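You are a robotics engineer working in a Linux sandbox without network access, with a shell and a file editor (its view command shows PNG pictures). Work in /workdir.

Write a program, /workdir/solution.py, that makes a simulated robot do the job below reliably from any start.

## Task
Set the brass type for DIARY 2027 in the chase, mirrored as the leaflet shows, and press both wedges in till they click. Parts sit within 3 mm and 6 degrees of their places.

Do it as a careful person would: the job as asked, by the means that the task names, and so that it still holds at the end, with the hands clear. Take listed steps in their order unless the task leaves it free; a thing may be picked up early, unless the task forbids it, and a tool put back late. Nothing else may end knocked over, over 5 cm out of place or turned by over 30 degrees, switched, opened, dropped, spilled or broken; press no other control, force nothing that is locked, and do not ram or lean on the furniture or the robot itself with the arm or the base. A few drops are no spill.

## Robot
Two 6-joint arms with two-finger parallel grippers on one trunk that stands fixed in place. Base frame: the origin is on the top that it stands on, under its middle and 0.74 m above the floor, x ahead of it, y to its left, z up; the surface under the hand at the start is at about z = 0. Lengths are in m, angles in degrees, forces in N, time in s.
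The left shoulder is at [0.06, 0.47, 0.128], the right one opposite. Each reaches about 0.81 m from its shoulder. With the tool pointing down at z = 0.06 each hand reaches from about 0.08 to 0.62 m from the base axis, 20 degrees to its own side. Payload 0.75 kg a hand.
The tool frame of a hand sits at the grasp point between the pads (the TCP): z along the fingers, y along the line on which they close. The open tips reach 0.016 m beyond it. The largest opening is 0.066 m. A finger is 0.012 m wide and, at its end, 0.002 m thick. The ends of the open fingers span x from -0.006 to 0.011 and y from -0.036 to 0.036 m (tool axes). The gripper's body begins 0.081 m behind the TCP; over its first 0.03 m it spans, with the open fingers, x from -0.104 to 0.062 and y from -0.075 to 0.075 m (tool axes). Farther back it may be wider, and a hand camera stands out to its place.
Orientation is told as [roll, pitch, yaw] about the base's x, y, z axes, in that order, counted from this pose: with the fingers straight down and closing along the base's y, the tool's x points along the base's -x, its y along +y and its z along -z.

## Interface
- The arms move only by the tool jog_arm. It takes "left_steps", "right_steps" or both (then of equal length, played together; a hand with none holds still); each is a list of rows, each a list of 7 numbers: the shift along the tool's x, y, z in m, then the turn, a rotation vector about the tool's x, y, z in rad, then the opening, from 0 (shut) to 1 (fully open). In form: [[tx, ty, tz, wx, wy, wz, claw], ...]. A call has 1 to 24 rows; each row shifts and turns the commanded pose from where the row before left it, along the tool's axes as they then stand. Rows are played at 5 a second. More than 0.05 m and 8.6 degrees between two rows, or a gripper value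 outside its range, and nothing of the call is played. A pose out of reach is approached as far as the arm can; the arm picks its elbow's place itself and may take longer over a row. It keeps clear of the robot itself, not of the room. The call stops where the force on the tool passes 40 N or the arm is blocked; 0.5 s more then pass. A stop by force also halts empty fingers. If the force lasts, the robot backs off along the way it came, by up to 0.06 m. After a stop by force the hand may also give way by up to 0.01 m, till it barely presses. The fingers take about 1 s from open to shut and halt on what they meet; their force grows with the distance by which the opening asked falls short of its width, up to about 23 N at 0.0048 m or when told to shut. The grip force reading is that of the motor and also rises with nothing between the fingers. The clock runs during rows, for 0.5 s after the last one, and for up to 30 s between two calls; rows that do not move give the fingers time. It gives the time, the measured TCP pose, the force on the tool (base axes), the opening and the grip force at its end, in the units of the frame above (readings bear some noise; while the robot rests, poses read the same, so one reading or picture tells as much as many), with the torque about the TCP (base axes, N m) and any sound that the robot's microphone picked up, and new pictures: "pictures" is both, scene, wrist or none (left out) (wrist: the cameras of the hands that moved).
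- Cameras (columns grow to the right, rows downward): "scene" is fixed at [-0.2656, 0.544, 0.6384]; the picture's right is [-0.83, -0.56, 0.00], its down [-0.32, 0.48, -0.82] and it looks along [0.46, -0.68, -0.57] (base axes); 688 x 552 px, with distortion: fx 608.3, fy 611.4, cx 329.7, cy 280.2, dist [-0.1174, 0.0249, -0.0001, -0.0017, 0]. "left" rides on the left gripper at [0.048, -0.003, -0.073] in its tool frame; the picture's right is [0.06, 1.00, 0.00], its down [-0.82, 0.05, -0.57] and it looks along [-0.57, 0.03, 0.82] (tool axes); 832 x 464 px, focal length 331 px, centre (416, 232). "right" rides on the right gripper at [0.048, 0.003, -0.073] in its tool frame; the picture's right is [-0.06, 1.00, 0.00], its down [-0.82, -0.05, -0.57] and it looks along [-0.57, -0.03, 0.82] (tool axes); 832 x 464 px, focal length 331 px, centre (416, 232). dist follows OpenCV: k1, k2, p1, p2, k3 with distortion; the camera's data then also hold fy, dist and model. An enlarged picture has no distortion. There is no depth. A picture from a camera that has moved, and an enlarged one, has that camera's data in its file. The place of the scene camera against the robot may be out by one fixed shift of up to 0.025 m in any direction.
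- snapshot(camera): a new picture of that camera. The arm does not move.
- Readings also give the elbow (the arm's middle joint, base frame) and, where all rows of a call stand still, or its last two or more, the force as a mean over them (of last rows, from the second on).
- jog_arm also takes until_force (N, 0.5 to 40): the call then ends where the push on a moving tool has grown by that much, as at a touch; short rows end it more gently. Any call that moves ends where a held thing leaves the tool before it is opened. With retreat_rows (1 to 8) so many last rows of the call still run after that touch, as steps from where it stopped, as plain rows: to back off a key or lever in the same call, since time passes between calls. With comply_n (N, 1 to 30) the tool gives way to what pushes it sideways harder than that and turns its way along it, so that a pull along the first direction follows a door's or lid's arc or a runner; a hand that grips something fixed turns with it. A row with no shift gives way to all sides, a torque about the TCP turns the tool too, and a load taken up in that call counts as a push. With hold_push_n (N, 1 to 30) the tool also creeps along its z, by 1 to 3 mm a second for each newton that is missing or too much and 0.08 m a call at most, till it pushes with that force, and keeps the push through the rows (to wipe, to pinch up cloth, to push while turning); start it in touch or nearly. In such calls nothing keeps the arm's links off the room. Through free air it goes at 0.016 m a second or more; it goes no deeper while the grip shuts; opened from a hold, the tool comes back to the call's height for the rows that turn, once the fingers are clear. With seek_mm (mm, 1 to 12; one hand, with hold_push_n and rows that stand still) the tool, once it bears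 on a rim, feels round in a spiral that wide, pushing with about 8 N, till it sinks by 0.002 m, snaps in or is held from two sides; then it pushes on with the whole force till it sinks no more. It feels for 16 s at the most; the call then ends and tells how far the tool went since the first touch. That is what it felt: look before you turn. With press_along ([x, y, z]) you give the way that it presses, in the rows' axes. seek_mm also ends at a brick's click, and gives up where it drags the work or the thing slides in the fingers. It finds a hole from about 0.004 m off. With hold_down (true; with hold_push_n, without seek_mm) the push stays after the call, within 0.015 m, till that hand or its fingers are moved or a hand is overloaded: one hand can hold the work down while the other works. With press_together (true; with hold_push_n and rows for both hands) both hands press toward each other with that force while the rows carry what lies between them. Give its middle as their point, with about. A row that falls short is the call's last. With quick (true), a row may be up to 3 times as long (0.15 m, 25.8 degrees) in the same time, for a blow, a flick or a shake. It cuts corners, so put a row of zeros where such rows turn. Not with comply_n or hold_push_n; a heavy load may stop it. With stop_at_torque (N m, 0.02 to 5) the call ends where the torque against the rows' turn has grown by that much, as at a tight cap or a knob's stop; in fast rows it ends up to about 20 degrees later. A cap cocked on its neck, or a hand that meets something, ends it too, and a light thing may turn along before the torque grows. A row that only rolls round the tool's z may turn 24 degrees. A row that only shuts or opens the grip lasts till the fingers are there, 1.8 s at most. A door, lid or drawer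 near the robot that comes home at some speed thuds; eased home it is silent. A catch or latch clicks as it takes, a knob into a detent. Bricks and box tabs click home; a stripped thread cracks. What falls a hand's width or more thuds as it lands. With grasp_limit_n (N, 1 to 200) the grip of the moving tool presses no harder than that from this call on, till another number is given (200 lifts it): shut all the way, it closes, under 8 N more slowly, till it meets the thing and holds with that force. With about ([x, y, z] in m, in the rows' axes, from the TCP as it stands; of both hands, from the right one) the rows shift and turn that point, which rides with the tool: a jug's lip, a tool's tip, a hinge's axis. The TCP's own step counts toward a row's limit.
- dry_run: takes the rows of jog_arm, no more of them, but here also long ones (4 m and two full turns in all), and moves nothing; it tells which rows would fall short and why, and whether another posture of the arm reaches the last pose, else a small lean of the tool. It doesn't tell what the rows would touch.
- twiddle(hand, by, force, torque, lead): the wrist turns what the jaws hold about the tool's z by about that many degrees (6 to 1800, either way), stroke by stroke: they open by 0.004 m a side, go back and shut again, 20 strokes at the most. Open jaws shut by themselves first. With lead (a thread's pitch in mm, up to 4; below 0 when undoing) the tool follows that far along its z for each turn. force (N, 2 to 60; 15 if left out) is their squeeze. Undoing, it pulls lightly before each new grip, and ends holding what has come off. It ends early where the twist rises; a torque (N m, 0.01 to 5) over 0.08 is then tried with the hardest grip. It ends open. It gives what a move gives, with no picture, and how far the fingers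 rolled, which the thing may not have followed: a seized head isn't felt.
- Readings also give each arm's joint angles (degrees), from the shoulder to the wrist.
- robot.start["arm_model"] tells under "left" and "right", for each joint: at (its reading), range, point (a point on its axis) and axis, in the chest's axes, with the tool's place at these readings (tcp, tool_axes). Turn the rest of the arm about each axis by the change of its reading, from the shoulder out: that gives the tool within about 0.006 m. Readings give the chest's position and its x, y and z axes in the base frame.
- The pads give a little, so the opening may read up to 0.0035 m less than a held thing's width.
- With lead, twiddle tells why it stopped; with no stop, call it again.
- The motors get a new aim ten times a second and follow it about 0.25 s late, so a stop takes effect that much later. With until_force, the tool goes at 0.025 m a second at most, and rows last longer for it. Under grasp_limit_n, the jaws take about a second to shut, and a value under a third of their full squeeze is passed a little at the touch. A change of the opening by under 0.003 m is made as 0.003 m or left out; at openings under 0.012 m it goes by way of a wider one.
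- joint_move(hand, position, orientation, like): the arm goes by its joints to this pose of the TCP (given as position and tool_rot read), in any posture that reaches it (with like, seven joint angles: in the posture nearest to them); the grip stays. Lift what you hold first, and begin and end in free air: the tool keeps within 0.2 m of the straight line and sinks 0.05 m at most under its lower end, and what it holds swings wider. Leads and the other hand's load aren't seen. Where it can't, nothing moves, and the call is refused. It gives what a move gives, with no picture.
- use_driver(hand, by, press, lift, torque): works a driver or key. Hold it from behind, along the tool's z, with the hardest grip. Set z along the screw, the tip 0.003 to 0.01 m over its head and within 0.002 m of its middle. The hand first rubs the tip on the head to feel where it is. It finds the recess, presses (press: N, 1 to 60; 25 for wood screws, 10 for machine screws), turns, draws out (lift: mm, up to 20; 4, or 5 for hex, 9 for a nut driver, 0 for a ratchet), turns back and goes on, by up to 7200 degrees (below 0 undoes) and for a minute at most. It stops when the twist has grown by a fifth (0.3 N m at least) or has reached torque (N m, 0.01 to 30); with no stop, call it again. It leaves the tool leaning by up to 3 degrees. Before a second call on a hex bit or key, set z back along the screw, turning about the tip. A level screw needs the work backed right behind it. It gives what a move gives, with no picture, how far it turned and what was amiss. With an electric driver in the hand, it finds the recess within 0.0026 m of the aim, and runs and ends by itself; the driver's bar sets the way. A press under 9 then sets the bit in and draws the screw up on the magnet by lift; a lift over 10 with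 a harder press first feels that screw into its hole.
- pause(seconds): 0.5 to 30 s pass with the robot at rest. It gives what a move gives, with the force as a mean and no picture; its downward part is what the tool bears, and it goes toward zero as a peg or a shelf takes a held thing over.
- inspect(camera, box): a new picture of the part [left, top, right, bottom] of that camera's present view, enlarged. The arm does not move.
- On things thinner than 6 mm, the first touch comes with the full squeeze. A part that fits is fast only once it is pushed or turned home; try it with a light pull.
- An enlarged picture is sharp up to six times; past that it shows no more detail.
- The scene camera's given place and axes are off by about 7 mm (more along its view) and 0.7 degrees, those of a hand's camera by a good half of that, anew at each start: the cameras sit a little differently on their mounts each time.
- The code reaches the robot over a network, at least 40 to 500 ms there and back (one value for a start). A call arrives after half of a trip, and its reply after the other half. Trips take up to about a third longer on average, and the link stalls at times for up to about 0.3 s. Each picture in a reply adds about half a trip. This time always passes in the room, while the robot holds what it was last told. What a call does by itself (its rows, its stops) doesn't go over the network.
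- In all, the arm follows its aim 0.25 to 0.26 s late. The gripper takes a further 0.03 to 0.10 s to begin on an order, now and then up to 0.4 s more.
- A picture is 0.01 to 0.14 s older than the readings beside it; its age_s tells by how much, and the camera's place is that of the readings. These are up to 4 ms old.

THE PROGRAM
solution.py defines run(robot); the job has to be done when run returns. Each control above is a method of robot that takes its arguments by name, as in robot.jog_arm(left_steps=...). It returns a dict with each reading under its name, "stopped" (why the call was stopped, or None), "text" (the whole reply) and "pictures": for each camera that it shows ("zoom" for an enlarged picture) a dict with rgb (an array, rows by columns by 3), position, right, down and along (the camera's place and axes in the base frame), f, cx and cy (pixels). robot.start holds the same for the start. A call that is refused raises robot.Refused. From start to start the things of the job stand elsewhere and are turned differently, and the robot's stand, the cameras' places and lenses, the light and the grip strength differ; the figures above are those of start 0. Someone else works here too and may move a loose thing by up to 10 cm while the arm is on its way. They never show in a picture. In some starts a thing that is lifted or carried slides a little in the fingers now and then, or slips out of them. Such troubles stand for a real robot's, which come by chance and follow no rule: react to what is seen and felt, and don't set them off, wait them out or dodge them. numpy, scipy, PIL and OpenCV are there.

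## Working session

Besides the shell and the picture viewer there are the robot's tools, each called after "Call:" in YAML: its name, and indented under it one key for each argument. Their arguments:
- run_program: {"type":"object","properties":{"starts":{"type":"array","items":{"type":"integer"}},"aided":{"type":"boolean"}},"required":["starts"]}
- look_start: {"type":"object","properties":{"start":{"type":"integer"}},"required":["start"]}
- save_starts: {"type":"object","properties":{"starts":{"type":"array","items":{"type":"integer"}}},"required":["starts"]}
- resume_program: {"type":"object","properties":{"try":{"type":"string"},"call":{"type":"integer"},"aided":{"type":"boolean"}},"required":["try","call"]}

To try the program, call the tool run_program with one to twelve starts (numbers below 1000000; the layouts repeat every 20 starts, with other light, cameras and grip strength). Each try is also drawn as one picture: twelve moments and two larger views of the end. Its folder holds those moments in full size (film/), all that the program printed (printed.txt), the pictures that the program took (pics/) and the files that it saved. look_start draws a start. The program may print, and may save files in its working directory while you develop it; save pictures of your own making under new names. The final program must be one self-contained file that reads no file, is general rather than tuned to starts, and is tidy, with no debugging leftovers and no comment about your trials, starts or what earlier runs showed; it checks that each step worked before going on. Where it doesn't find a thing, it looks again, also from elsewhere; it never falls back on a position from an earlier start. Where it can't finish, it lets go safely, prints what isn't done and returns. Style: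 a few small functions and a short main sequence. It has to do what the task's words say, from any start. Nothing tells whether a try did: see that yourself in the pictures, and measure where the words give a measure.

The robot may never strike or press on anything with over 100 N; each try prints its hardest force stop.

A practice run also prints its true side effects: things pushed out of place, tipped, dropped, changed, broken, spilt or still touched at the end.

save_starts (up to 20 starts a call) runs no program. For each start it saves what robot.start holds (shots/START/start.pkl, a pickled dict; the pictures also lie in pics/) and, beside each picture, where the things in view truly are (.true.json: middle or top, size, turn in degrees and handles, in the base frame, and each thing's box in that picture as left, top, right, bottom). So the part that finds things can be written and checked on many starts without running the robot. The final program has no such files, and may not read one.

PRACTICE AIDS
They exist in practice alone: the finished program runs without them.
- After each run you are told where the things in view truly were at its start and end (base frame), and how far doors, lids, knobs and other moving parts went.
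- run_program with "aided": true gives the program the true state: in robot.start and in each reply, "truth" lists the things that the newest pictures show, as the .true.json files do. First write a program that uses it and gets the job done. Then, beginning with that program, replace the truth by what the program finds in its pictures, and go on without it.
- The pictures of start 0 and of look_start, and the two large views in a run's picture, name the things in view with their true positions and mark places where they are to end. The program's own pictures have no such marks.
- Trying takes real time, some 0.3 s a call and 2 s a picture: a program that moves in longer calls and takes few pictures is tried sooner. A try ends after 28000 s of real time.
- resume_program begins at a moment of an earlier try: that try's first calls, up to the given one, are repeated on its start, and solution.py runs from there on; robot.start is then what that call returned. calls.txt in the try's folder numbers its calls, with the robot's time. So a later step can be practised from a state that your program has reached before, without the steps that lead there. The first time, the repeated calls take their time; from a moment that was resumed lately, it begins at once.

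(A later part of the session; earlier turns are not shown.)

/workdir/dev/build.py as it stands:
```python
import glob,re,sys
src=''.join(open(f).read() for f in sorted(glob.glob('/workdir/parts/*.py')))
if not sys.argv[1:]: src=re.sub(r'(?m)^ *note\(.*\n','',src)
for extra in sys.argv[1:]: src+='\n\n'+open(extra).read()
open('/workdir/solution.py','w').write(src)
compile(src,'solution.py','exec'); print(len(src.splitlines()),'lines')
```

Call:
run_program:
  starts: [110,116,103,105,107]

```text
start 110: the program ran to its end; ended at 1585 s after 762 calls; force stops 0; side effects: none; picture: runs/031_start110/film.png
truly, at the start (base frame, m): type chase middle [0.21, -0.035, 0.01], turned -90.0 degrees; type letter d middle [0.036, 0.12, 0.012], turned 40.0 degrees; type letter i middle [0.397, 0.099, 0.012], turned -44.0 degrees; type letter a middle [0.242, 0.163, 0.02], turned 13.0 degrees; type letter r middle [0.418, 0.21, 0.012], turned 13.0 degrees; type letter y middle [0.088, 0.066, 0.012], turned -120.0 degrees; type figure two middle [0.271, -0.214, 0.02], turned -100.0 degrees; type figure nought middle [0.313, -0.13, 0.012], turned 115.0 degrees; type figure two middle [0.051, -0.197, 0.012], turned 128.0 degrees; type figure seven middle [0.072, -0.075, 0.012], turned 9.0 degrees; blank quad middle [0.317, -0.459, 0.01], turned 49.0 degrees; locking wedge middle [0.357, -0.014, 0.007], turned -63.0 degrees; locking wedge middle [0.082, -0.021, 0.007], turned -94.0 degrees; type figure six middle [0.244, -0.261, 0.02], turned -76.0 degrees; figure galley middle [0.297, -0.313, 0.007], turned -76.0 degrees; leaflet middle [0.546, -0.079, 0.133], turned -94.0 degrees
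truly, at the end (base frame, m): type chase middle [0.21, -0.035, 0.01], turned -90.0 degrees; type letter d middle [0.233, -0.079, 0.022], turned -90.0 degrees; type letter i middle [0.233, -0.063, 0.022], turned -90.0 degrees; type letter a middle [0.233, -0.047, 0.022], turned -90.0 degrees; type letter r middle [0.233, -0.026, 0.022], turned -90.0 degrees; type letter y middle [0.233, -0.006, 0.022], turned -90.0 degrees; type figure two middle [0.187, -0.046, 0.022], turned -90.0 degrees; type figure nought middle [0.187, -0.063, 0.022], turned -90.0 degrees; type figure two middle [0.187, -0.081, 0.022], turned -90.0 degrees; type figure seven middle [0.187, -0.028, 0.022], turned -90.0 degrees; blank quad middle [0.187, -0.007, 0.02], turned -90.0 degrees; locking wedge middle [0.187, 0.012, 0.023], turned 90.0 degrees; locking wedge middle [0.233, 0.012, 0.023], turned 91.0 degrees; figure galley middle [0.299, -0.311, 0.007], turned -75.0 degrees; type figure six middle [0.246, -0.259, 0.02], turned -75.0 degrees; letter galley middle [0.269, 0.224, 0.007], turned -88.0 degrees
Trouble: the chase is not where it was
Trouble: the chase is not where it was
Trouble: the 2 does not lie as it did
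Trouble: the chase is not where it was
Trouble: the chase is not where it was
placed 12 clicks [2, 0]

start 116: the program ran to its end; ended at 1555 s after 736 calls; force stops 0; side effects: none; picture: runs/031_start116/film.png
truly, at the start (base frame, m): type chase middle [0.21, 0.115, 0.01], turned -162.0 degrees; type letter d middle [0.336, 0.173, 0.012], turned 83.0 degrees; type letter i middle [0.512, 0.354, 0.012], turned 3.0 degrees; type letter a middle [0.322, 0.433, 0.02], turned 102.0 degrees; type letter r middle [0.425, 0.147, 0.012], turned -168.0 degrees; type letter y middle [0.337, 0.052, 0.012], turned -163.0 degrees; type figure two middle [0.218, -0.237, 0.012], turned -49.0 degrees; type figure nought middle [0.38, 0.092, 0.012], turned 179.0 degrees; type figure two middle [0.24, -0.068, 0.012], turned 37.0 degrees; type figure seven middle [0.573, -0.223, 0.012], turned -129.0 degrees; blank quad middle [0.406, -0.027, 0.018], turned -99.0 degrees; locking wedge middle [0.501, 0.157, 0.007], turned -169.0 degrees; locking wedge middle [0.414, 0.031, 0.007], turned -76.0 degrees; type figure six middle [0.337, -0.066, 0.02], turned -90.0 degrees; figure galley middle [0.375, -0.13, 0.007], turned -90.0 degrees; type letter e middle [0.399, 0.359, 0.02], turned -96.0 degrees
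truly, at the end (base frame, m): type chase middle [0.21, 0.115, 0.01], turned -162.0 degrees; type letter d middle [0.175, 0.08, 0.022], turned -162.0 degrees; type letter i middle [0.19, 0.084, 0.022], turned -162.0 degrees; type letter a middle [0.206, 0.089, 0.022], turned -162.0 degrees; type letter r middle [0.225, 0.096, 0.022], turned -162.0 degrees; type letter y middle [0.245, 0.103, 0.022], turned -162.0 degrees; type figure two middle [0.159, 0.123, 0.022], turned -162.0 degrees; type figure nought middle [0.176, 0.128, 0.022], turned 18.0 degrees; type figure two middle [0.193, 0.134, 0.022], turned -162.0 degrees; type figure seven middle [0.209, 0.139, 0.022], turned -161.0 degrees; blank quad middle [0.229, 0.146, 0.02], turned 19.0 degrees; locking wedge middle [0.262, 0.108, 0.023], turned 19.0 degrees; locking wedge middle [0.248, 0.152, 0.023], turned 18.0 degrees; type letter p middle [0.347, 0.475, 0.02], turned -94.0 degrees; letter galley middle [0.375, 0.39, 0.007], turned -97.0 degrees; type letter e middle [0.399, 0.359, 0.02], turned -96.0 degrees
Trouble: the chase is not where it was
Trouble: the chase is not where it was
Trouble: the chase is not where it was
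Trouble: the quad does not go into its slot
placed 12 clicks [2, 0]

start 103: the program ran to its end; ended at 1521 s after 759 calls; force stops 0; side effects: none; picture: runs/031_start103/film.png
truly, at the start (base frame, m): type chase middle [0.236, 0.064, 0.01], turned -75.0 degrees; type letter d middle [0.409, 0.027, 0.012], turned 176.0 degrees; type letter i middle [0.097, 0.08, 0.012], turned -121.0 degrees; type letter a middle [0.297, 0.226, 0.02], turned -172.0 degrees; type letter y middle [0.371, 0.238, 0.02], turned -2.0 degrees; type figure two middle [0.449, -0.051, 0.012], turned 98.0 degrees; type figure nought middle [0.192, -0.073, 0.012], turned 58.0 degrees; type figure two middle [0.348, -0.361, 0.012], turned -32.0 degrees; type figure seven middle [0.332, -0.282, 0.02], turned -104.0 degrees; blank quad middle [0.446, -0.137, 0.01], turned -84.0 degrees; locking wedge middle [0.452, 0.302, 0.007], turned 10.0 degrees; locking wedge middle [0.367, 0.119, 0.007], turned -57.0 degrees; type figure six middle [0.287, -0.116, 0.02], turned -90.0 degrees; figure galley middle [0.325, -0.18, 0.007], turned -90.0 degrees; type letter e middle [0.35, 0.274, 0.02], turned -90.0 degrees; letter galley middle [0.323, 0.302, 0.007], turned -91.0 degrees
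truly, at the end (base frame, m): type chase middle [0.236, 0.063, 0.01], turned -75.0 degrees; type letter d middle [0.27, 0.026, 0.022], turned -75.0 degrees; type letter i middle [0.266, 0.042, 0.022], turned 105.0 degrees; type letter a middle [0.261, 0.057, 0.022], turned -75.0 degrees; type letter r middle [0.256, 0.078, 0.022], turned -75.0 degrees; type letter y middle [0.251, 0.097, 0.022], turned -75.0 degrees; type figure two middle [0.217, 0.046, 0.022], turned -75.0 degrees; type figure nought middle [0.221, 0.03, 0.022], turned 105.0 degrees; type figure two middle [0.226, 0.013, 0.022], turned -75.0 degrees; type figure seven middle [0.212, 0.063, 0.022], turned -75.0 degrees; blank quad middle [0.206, 0.084, 0.02], turned -74.0 degrees; locking wedge middle [0.246, 0.115, 0.023], turned -75.0 degrees; locking wedge middle [0.202, 0.103, 0.023], turned -74.0 degrees; type letter p middle [0.287, 0.384, 0.02], turned -89.0 degrees; letter galley middle [0.323, 0.302, 0.007], turned -91.0 degrees; type letter e middle [0.35, 0.274, 0.02], turned -90.0 degrees
Trouble: the chase is not where it was
Trouble: the chase is not where it was
Trouble: the fingers did not close on the A
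Trouble: the chase is not where it was
Trouble: the chase is not where it was
placed 12 clicks [2, 0]

start 105: the program ran to its end; ended at 1568 s after 711 calls; force stops 0; side effects: none; picture: runs/031_start105/film.png
truly, at the start (base frame, m): type chase middle [0.31, 0.015, 0.01], turned -90.0 degrees; type letter d middle [0.18, 0.046, 0.012], turned 35.0 degrees; type letter i middle [0.328, 0.402, 0.02], turned 38.0 degrees; type letter a middle [0.383, 0.131, 0.012], turned 104.0 degrees; type letter r middle [0.488, -0.019, 0.012], turned 25.0 degrees; type letter y middle [0.406, 0.007, 0.012], turned 86.0 degrees; type figure two middle [0.16, -0.064, 0.012], turned -81.0 degrees; type figure nought middle [0.498, -0.264, 0.012], turned -25.0 degrees; type figure two middle [0.436, -0.055, 0.012], turned 15.0 degrees; type figure seven middle [0.169, -0.127, 0.012], turned 152.0 degrees; blank quad middle [0.416, -0.189, 0.018], turned -76.0 degrees; locking wedge middle [0.468, 0.05, 0.007], turned 45.0 degrees; locking wedge middle [0.49, -0.161, 0.007], turned -110.0 degrees; type figure six middle [0.337, -0.166, 0.02], turned -90.0 degrees; figure galley middle [0.375, -0.23, 0.007], turned -90.0 degrees; type letter e middle [0.342, 0.275, 0.02], turned -93.0 degrees
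truly, at the end (base frame, m): type chase middle [0.31, 0.015, 0.01], turned -90.0 degrees; type letter d middle [0.333, -0.029, 0.022], turned -90.0 degrees; type letter i middle [0.333, -0.013, 0.022], turned 90.0 degrees; type letter a middle [0.333, 0.003, 0.022], turned -90.0 degrees; type letter r middle [0.333, 0.024, 0.022], turned -90.0 degrees; type letter y middle [0.333, 0.044, 0.022], turned -90.0 degrees; type figure two middle [0.287, -0.031, 0.022], turned -90.0 degrees; type figure nought middle [0.287, -0.013, 0.022], turned -90.0 degrees; type figure two middle [0.287, 0.004, 0.022], turned -90.0 degrees; type figure seven middle [0.287, 0.022, 0.022], turned -90.0 degrees; blank quad middle [0.287, 0.042, 0.02], turned -90.0 degrees; locking wedge middle [0.287, 0.062, 0.023], turned -90.0 degrees; locking wedge middle [0.333, 0.062, 0.023], turned 90.0 degrees; type letter p middle [0.284, 0.388, 0.02], turned -92.0 degrees; letter galley middle [0.316, 0.304, 0.007], turned -95.0 degrees; type letter e middle [0.342, 0.275, 0.02], turned -93.0 degrees
Trouble: the chase is not where it was
Trouble: the left arm did not get there: stopped in row 8 (left hand): the held thing left the tool; the commanded pose is now the measured one
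Trouble: the chase is not where it was
Trouble: the chase is not where it was
placed 12 clicks [2, 0]

start 107: the program ran to its end; ended at 1609 s after 762 calls; force stops 0; side effects: none; picture: runs/031_start107/film.png
truly, at the start (base frame, m): type chase middle [0.198, -0.096, 0.01], turned -94.0 degrees; type letter d middle [0.376, -0.001, 0.012], turned -173.0 degrees; type letter i middle [0.299, -0.002, 0.012], turned 74.0 degrees; type letter a middle [0.105, 0.013, 0.012], turned 27.0 degrees; type letter r middle [0.34, -0.143, 0.012], turned -139.0 degrees; type letter y middle [0.165, 0.114, 0.012], turned 21.0 degrees; type figure two middle [0.089, -0.156, 0.012], turned -53.0 degrees; type figure nought middle [0.234, -0.458, 0.012], turned -65.0 degrees; type figure two middle [0.043, -0.341, 0.012], turned 28.0 degrees; type figure seven middle [0.031, -0.193, 0.012], turned 174.0 degrees; blank quad middle [0.365, -0.508, 0.01], turned 21.0 degrees; locking wedge middle [0.394, 0.077, 0.007], turned -83.0 degrees; locking wedge middle [0.4, -0.122, 0.007], turned 40.0 degrees; type figure six middle [0.261, -0.255, 0.02], turned -95.0 degrees; figure galley middle [0.294, -0.322, 0.007], turned -95.0 degrees; type letter p middle [0.237, 0.241, 0.02], turned -87.0 degrees
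truly, at the end (base frame, m): type chase middle [0.198, -0.096, 0.01], turned -94.0 degrees; type letter d middle [0.218, -0.141, 0.022], turned -94.0 degrees; type letter i middle [0.219, -0.125, 0.022], turned 86.0 degrees; type letter a middle [0.22, -0.109, 0.022], turned -94.0 degrees; type letter r middle [0.222, -0.088, 0.022], turned -94.0 degrees; type letter y middle [0.223, -0.068, 0.022], turned -94.0 degrees; type figure two middle [0.171, -0.139, 0.022], turned -94.0 degrees; type figure nought middle [0.173, -0.122, 0.022], turned 86.0 degrees; type figure two middle [0.174, -0.105, 0.022], turned -94.0 degrees; type figure seven middle [0.175, -0.087, 0.022], turned -95.0 degrees; blank quad middle [0.177, -0.066, 0.02], turned 85.0 degrees; locking wedge middle [0.225, -0.05, 0.023], turned 84.0 degrees; locking wedge middle [0.179, -0.047, 0.023], turned 86.0 degrees; figure galley middle [0.294, -0.322, 0.007], turned -95.0 degrees; type figure six middle [0.261, -0.255, 0.02], turned -95.0 degrees; type letter p middle [0.237, 0.241, 0.02], turned -87.0 degrees
Trouble: the chase is not where it was
Trouble: the chase is not where it was
Trouble: the chase is not where it was
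Trouble: the right arm did not get there: out of reach
Trouble: the right arm did not get there: out of reach
Trouble: the right arm did not get there: out of reach
Trouble: the chase is not where it was
placed 12 clicks [1, 1]
```

```bash
cd /workdir && cp -r parts dev/parts_v11; grep -B45 -A14 'does not go into' runs/031_start116/notes.txt | cut -c1-150; echo ------; grep -B7 -A8 'did not close on' runs/031_start103/notes.txt | cut -c1-150; echo -----; grep -B6 -A3 'did not get there' runs/031_start107/notes.txt | cut -c1-330; echo ----; grep -B8 -A8 'does not lie' runs/031_start110/notes.txt | cut -c1-150
```

```text
   home [-0.8  0.8  1.5 -0.2  0.6  0. ] [ 4.73 11.75 -2.82]
   chase 141 0.36 74 [ 0.1  -0.25  0.43 -0.18 -0.    0.19]
   placed 141 7 0.53 [-0.6  0.5  1.1 -0.1  0.1  0. ]
PROBE chase believed moved quad [-8.2 20.7  0.  -0.   0.  -2.5]
   examine quad 143 [17.9 12.6 12.3 12.1 10.7] [0.58 0.49 0.44 0.48 0.44] [407.4 -29.8  17.1  -0.2   1.8  80.6]
quad left [407.4 -29.8  17.1  -0.2   1.8  80.6] seat [-0.04 -0.28 -0.96] 1027
   hover 144 0.7 [-1.4 -2.6  1.6  1.8 -0.1 -0.3]
   gripped 0.0241 [-0.8  0.   3.9  0.   0.   0. ]
   held 145 0.44 0.56 34 [-0.8  0.1  2.2  0.2 -0.1 -0.1] 0.0241
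   held 146 0.48 0.5 34 [ 0.  -0.  -0.2 -0.2 -0.1 -0.1] 0.0241
   chase 146 0.28 72 [ 1.58  0.83 -0.72  0.14  0.03  2.37]
   held 147 0.49 0.49 34 [ 0.   0.1  0.1  0.2 -0.1 -0.1] 0.0241
   chase 147 0.24 63 [ 0.3   0.27 -0.04  0.01  0.01  0.09]
   held 148 0.44 0.45 34 [-0.  -0.1  0.1  0.1  0.  -0.2] 0.0241
   chase 148 0.26 51 [-0.14  0.21  0.09 -0.   -0.04 -0.05]
   error [ 0.07 -0.64 -0.16 -0.25  0.16  0.43]
   lower -1 [4.  9.7] [ 0.1 -3.  12.  -9.2  0.   0.3] [-2.7  -1.12 13.19]
   lower -1 [4.  8.2] [-0.2 -3.1 12.  -9.1  0.2  0.2] [-2.99  0.37 14.52]
   lower -1 [4.  6.7] [-0.5 -2.8 11.8 -9.   0.3  0.1] [-2.91  1.88 16.45]
   lower -1 [-2.  9.] [-0.2  4.4 11.  -8.7  0.1  0.2] [-1.31  4.69  4.02]
   lower -1 [-0.7  5. ] [-0.5  3.8 10.5 -5.6  0.   0.2] [ 0.86 -5.03  4.09]
   held 149 0.48 0.48 33 [-0.   0.1 -0.1 -0.3  0.2  0.1] 0.0241
   chase 149 0.25 68 [-1.52  4.24 -0.11 -0.01  0.03  0.05]
   held 150 0.44 0.45 34 [ 0.   0.  -0.  -0.2 -0.1  0.2] 0.0241
   chase 150 0.27 55 [ 0.35 -1.2   0.35  0.   -0.01 -0.04]
   held 151 0.42 0.32 34 [-0.  -0.1  0.1 -0.1  0.  -0.1] 0.0241
   chase 151 0.26 50 [ 0.26 -0.1  -0.11 -0.    0.01 -0.06]
   error [ 1.   -0.43  0.63 -0.06 -0.1   0.31]
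   lower -1 [4.  9.7] [ 0.8 -2.6 11.6 -8.9 -0.1  0.1] [-2.43 -0.55 12.96]
   lower -1 [4.  8.2] [ 0.7 -2.6 11.5 -8.9 -0.1 -0. ] [-2.55  0.63 15.12]
   lower -1 [4.  6.7] [-0.  -2.5 11.  -8.8  0.  -0.1] [-3.22  1.35 16.51]
   lower -1 [-2.  9.] [ 0.3  2.1 11.1 -8.6 -0.1  0.3] [-2.06  4.42  4.22]
   lower -1 [-0.7  5. ] [-0.6  3.2 10.4 -5.7  0.1 -0.1] [ 0.63 -3.1   5.95]
   held 152 0.43 0.44 33 [ 0.1  0.3 -0.2 -0.2  0.2 -0. ] 0.0241
   chase 152 0.27 72 [ 0.09 -0.11 -0.18  0.02 -0.    0.13]
   held 153 0.47 0.47 33 [ 0.   0.  -0.1 -0.2  0.   0.2] 0.0241
   chase 153 0.26 63 [-0.14  0.38 -0.25  0.03  0.   -0.08]
   held 154 0.47 0.46 33 [-0.  -0.  -0.1 -0.2 -0.   0. ] 0.0241
   chase 154 0.26 50 [-0.22 -0.26  0.32 -0.03 -0.01  0.01]
   error [ 0.35  0.47 -1.34 -0.01 -0.21 -0.1 ]
   lower -1 [4.  9.7] [ 0.1 -2.4 11.5 -8.7 -0.   0. ] [-0.64 -0.68  7.33]
   lower -1 [4.  8.2] [-0.  -2.4 11.5 -8.7  0.1  0.1] [-0.99  0.16 10.97]
   lower -1 [4.  6.7] [-0.1 -2.3 11.4 -8.6  0.1  0. ] [-2.88  0.4  16.02]
   lower -1 [-2.  9.] [-0.7  3.3 11.4 -8.6  0.1  0.2] [-1.85  4.48  4.72]
   lower -1 [-0.7  5. ] [-0.7  4.2 10.4 -5.7  0.2  0.2] [ 1.7  -3.17  4.43]
TROUBLE the quad does not go into its slot 1203 1115
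   held 155 0.53 0.54 33 [ 0.   0.  -0.2 -0.6  0.1 -0.1] 0.0241
   chase 156 0.17 158 [ 0.66 -1.84 -0.58  0.03 -0.03 -0.12]
   chase 157 0.43 132 [ 0.39  0.11 -0.01 -0.01  0.05 -0.04]
   chase 158 0.44 147 [-0.01  0.08 -0.36  0.01 -0.05  0.02]
   examine quad 160 [20.  15.7 14.5 14.1 13.4] [0.61 0.51 0.53 0.53 0.51] [405.7 -32.4  18.6  -0.8  -0.1  80.5]
   chase 161 0.55 60 [ 0.3  -0.33  0.38 -0.03  0.05  0.  ]
   chase 162 0.53 55 [-0.04  0.09  0.28 -0.04 -0.06 -0.09]
   closed -0.023 43 [ 1.  -1.1  1.3  0.1  0.1 -0.1] [ 2.13 -3.25 -0.98]
quad left [405.7 -32.4  18.6  -0.8  -0.1  80.5] seat [-0.03 -0.26 -0.97] 1284
   hover 163 0.69 [ 0.3 -0.   0.1  0.   0.8 -0.1]
   gripped 0.0242 [ 0.2 -0.  -0.   0.   0.   0. ]
   held 164 0.58 0.58 31 [-0.8  0.1 -0.3  0.3  0.   0.1] 0.0242
   held 165 0.5 0.5 31 [-0.  -0.1  0.  -0.  -0.1 -0.3] 0.0242
   chase 165 0.54 69 [ 0.11  0.   -0.26  0.03  0.07  0.13]
------
   examine A 67 [30.4] [0.44] [ 301.1  224.    20.8    0.1   -0.2 -172.7]
   chase 68 0.37 77 [-0.54  0.19  0.14 -0.06  0.08  0.17]
   chase 69 0.32 72 [ 0.12  0.04  0.27 -0.02  0.02  0.17]
   closed 0.023 82 [-0.4  0.8 -0.8  0.4  0.4 -0. ] [-2.53  7.98  1.8 ]
A left [ 301.1  224.    20.8    0.1   -0.2 -172.7] seat [-0. -0. -1.] 509
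   hover 70 0.5 [-0.1 -0.2 -0.1  0.1 -0.2 -0. ]
   gripped 0.0 [-0.  -0.   0.2  0.   0.   0. ]
TROUBLE the fingers did not close on the A 533 269
   chase 71 0.43 161 [-0.31 -0.09 -0.14  0.03 -0.08 -0.01]
   stayed 72 A 0.0
   examine A 73 [-11.6] [0.] [ 308.3  227.6   19.5   -0.    -0.2 -151. ]
   stayed 74 A 0.01
   stayed 75 A 0.01
   stayed 76 A 0.01
   stayed 86 E 0.59
   examine A 87 [32.8] [0.51] [ 278.   293.8   21.1    0.    -0.  -170.7]
-----
   home [ 0.8  0.4  0.8 -0.1  0.1 -0.2] [ 1.1   4.85 -1.59]
   chase 124 0.55 87 [ 0.17 -0.19 -0.21  0.09 -0.06 -0.01]
   placed 124 0 0.62 [ 0.4  0.3  0.1 -0.  -0.1  0.1]
   examine 2 126 [34.1] [0.55] [  50.3 -340.4   11.7   -0.    -0.3   27.7]
2 right [  50.3 -340.4   11.7   -0.    -0.3   27.7] stop [ 0.16 -0.3  -0.94] 970
   hover 127 0.6 [-0.1  0.1  0.2 -0.1  0.3 -0.1]
TROUBLE the right arm did not get there: out of reach 732 979
TROUBLE the right arm did not get there: out of reach 732 985
   chase 128 0.63 144 [ 0.   -0.06 -0.17  0.06 -0.02  0.  ]
   examine 2 130 [33.6] [0.51] [  50.6 -341.    11.7   -0.    -0.2   27.7]
2 right [  50.6 -341.    11.7   -0.    -0.2   27.7] stop [ 0.24 -0.44 -0.87] 1000
   hover 131 0.53 [-0.4  0.6  0.3 -0.   0.2 -0. ]
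TROUBLE the right arm did not get there: out of reach 732 1015
   chase 132 0.65 137 [-0.05 -0.04 -0.2   0.05 -0.05 -0.01]
   examine 2 134 [33.1] [0.51] [  50.4 -341.    11.6   -0.    -0.2   27.7]
   fished 2 [ 257.1 -134.9    4.6  180.   -30.1  -30. ] 0.054 0.0294 [-1.9 -0.6  0.3  0.  -0.   0.1]
----
   held 99 0.56 0.57 47 [-0.1 -0.   0.1  0.  -0.2 -0. ] 0.0246
   chase 99 0.44 37 [ 0.23 -0.17  0.04 -0.03  0.06 -0.06]
   home [-0.1 -0.1  0.8  0.1  0.1  0.2] [ 1.85  6.62 -1.36]
   chase 100 0.46 84 [-0.54  0.11 -0.49 -0.11 -0.06  0.24]
   placed 100 Y 0.56 [-0.1 -0.1  0.9 -0.   0.2 -0.2]
   examine 2 102 [31.] [0.52] [ 268.9 -207.5   19.6    0.    -0.2  -99.9]
2 right [ 268.9 -207.5   19.6    0.    -0.2  -99.9] seat [-0. -0. -1.] 751
   hover 103 0.08 [ -3.6   4.7   3.7  41.4 -19.4  22.1]
TROUBLE the 2 does not lie as it did 707 758
   chase 104 0.6 148 [-0.19 -0.02  0.16  0.03 -0.12  0.01]
   examine 2 106 [33.6] [0.55] [  49.  -196.5   10.6   -0.1   -0.   127.5]
2 right [  49.  -196.5   10.6   -0.1   -0.   127.5] seat [ 0.  0. -1.] 774
   hover 107 0.54 [-0.4 -0.2  0.1  0.   0.1  0.1]
   gripped 0.0246 [0.3 0.  0.9 0.  0.  0. ]
   held 108 0.51 0.52 51 [ 0.1 -0.1 -0.4  0.1  0.2  0.2] 0.0246
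   held 109 0.55 0.55 49 [ 0.   0.1 -0.  -0.2  0.   0. ] 0.0246
   chase 109 0.5 87 [ 0.88 -0.19  0.24  0.13  0.09  0.09]
```

```bash
cd /workdir && python dev/build.py dev/logging.inc; df -h /workdir | tail -1
```

```text
2087 lines
/dev/vda        252G   15G   67G  19% /
```

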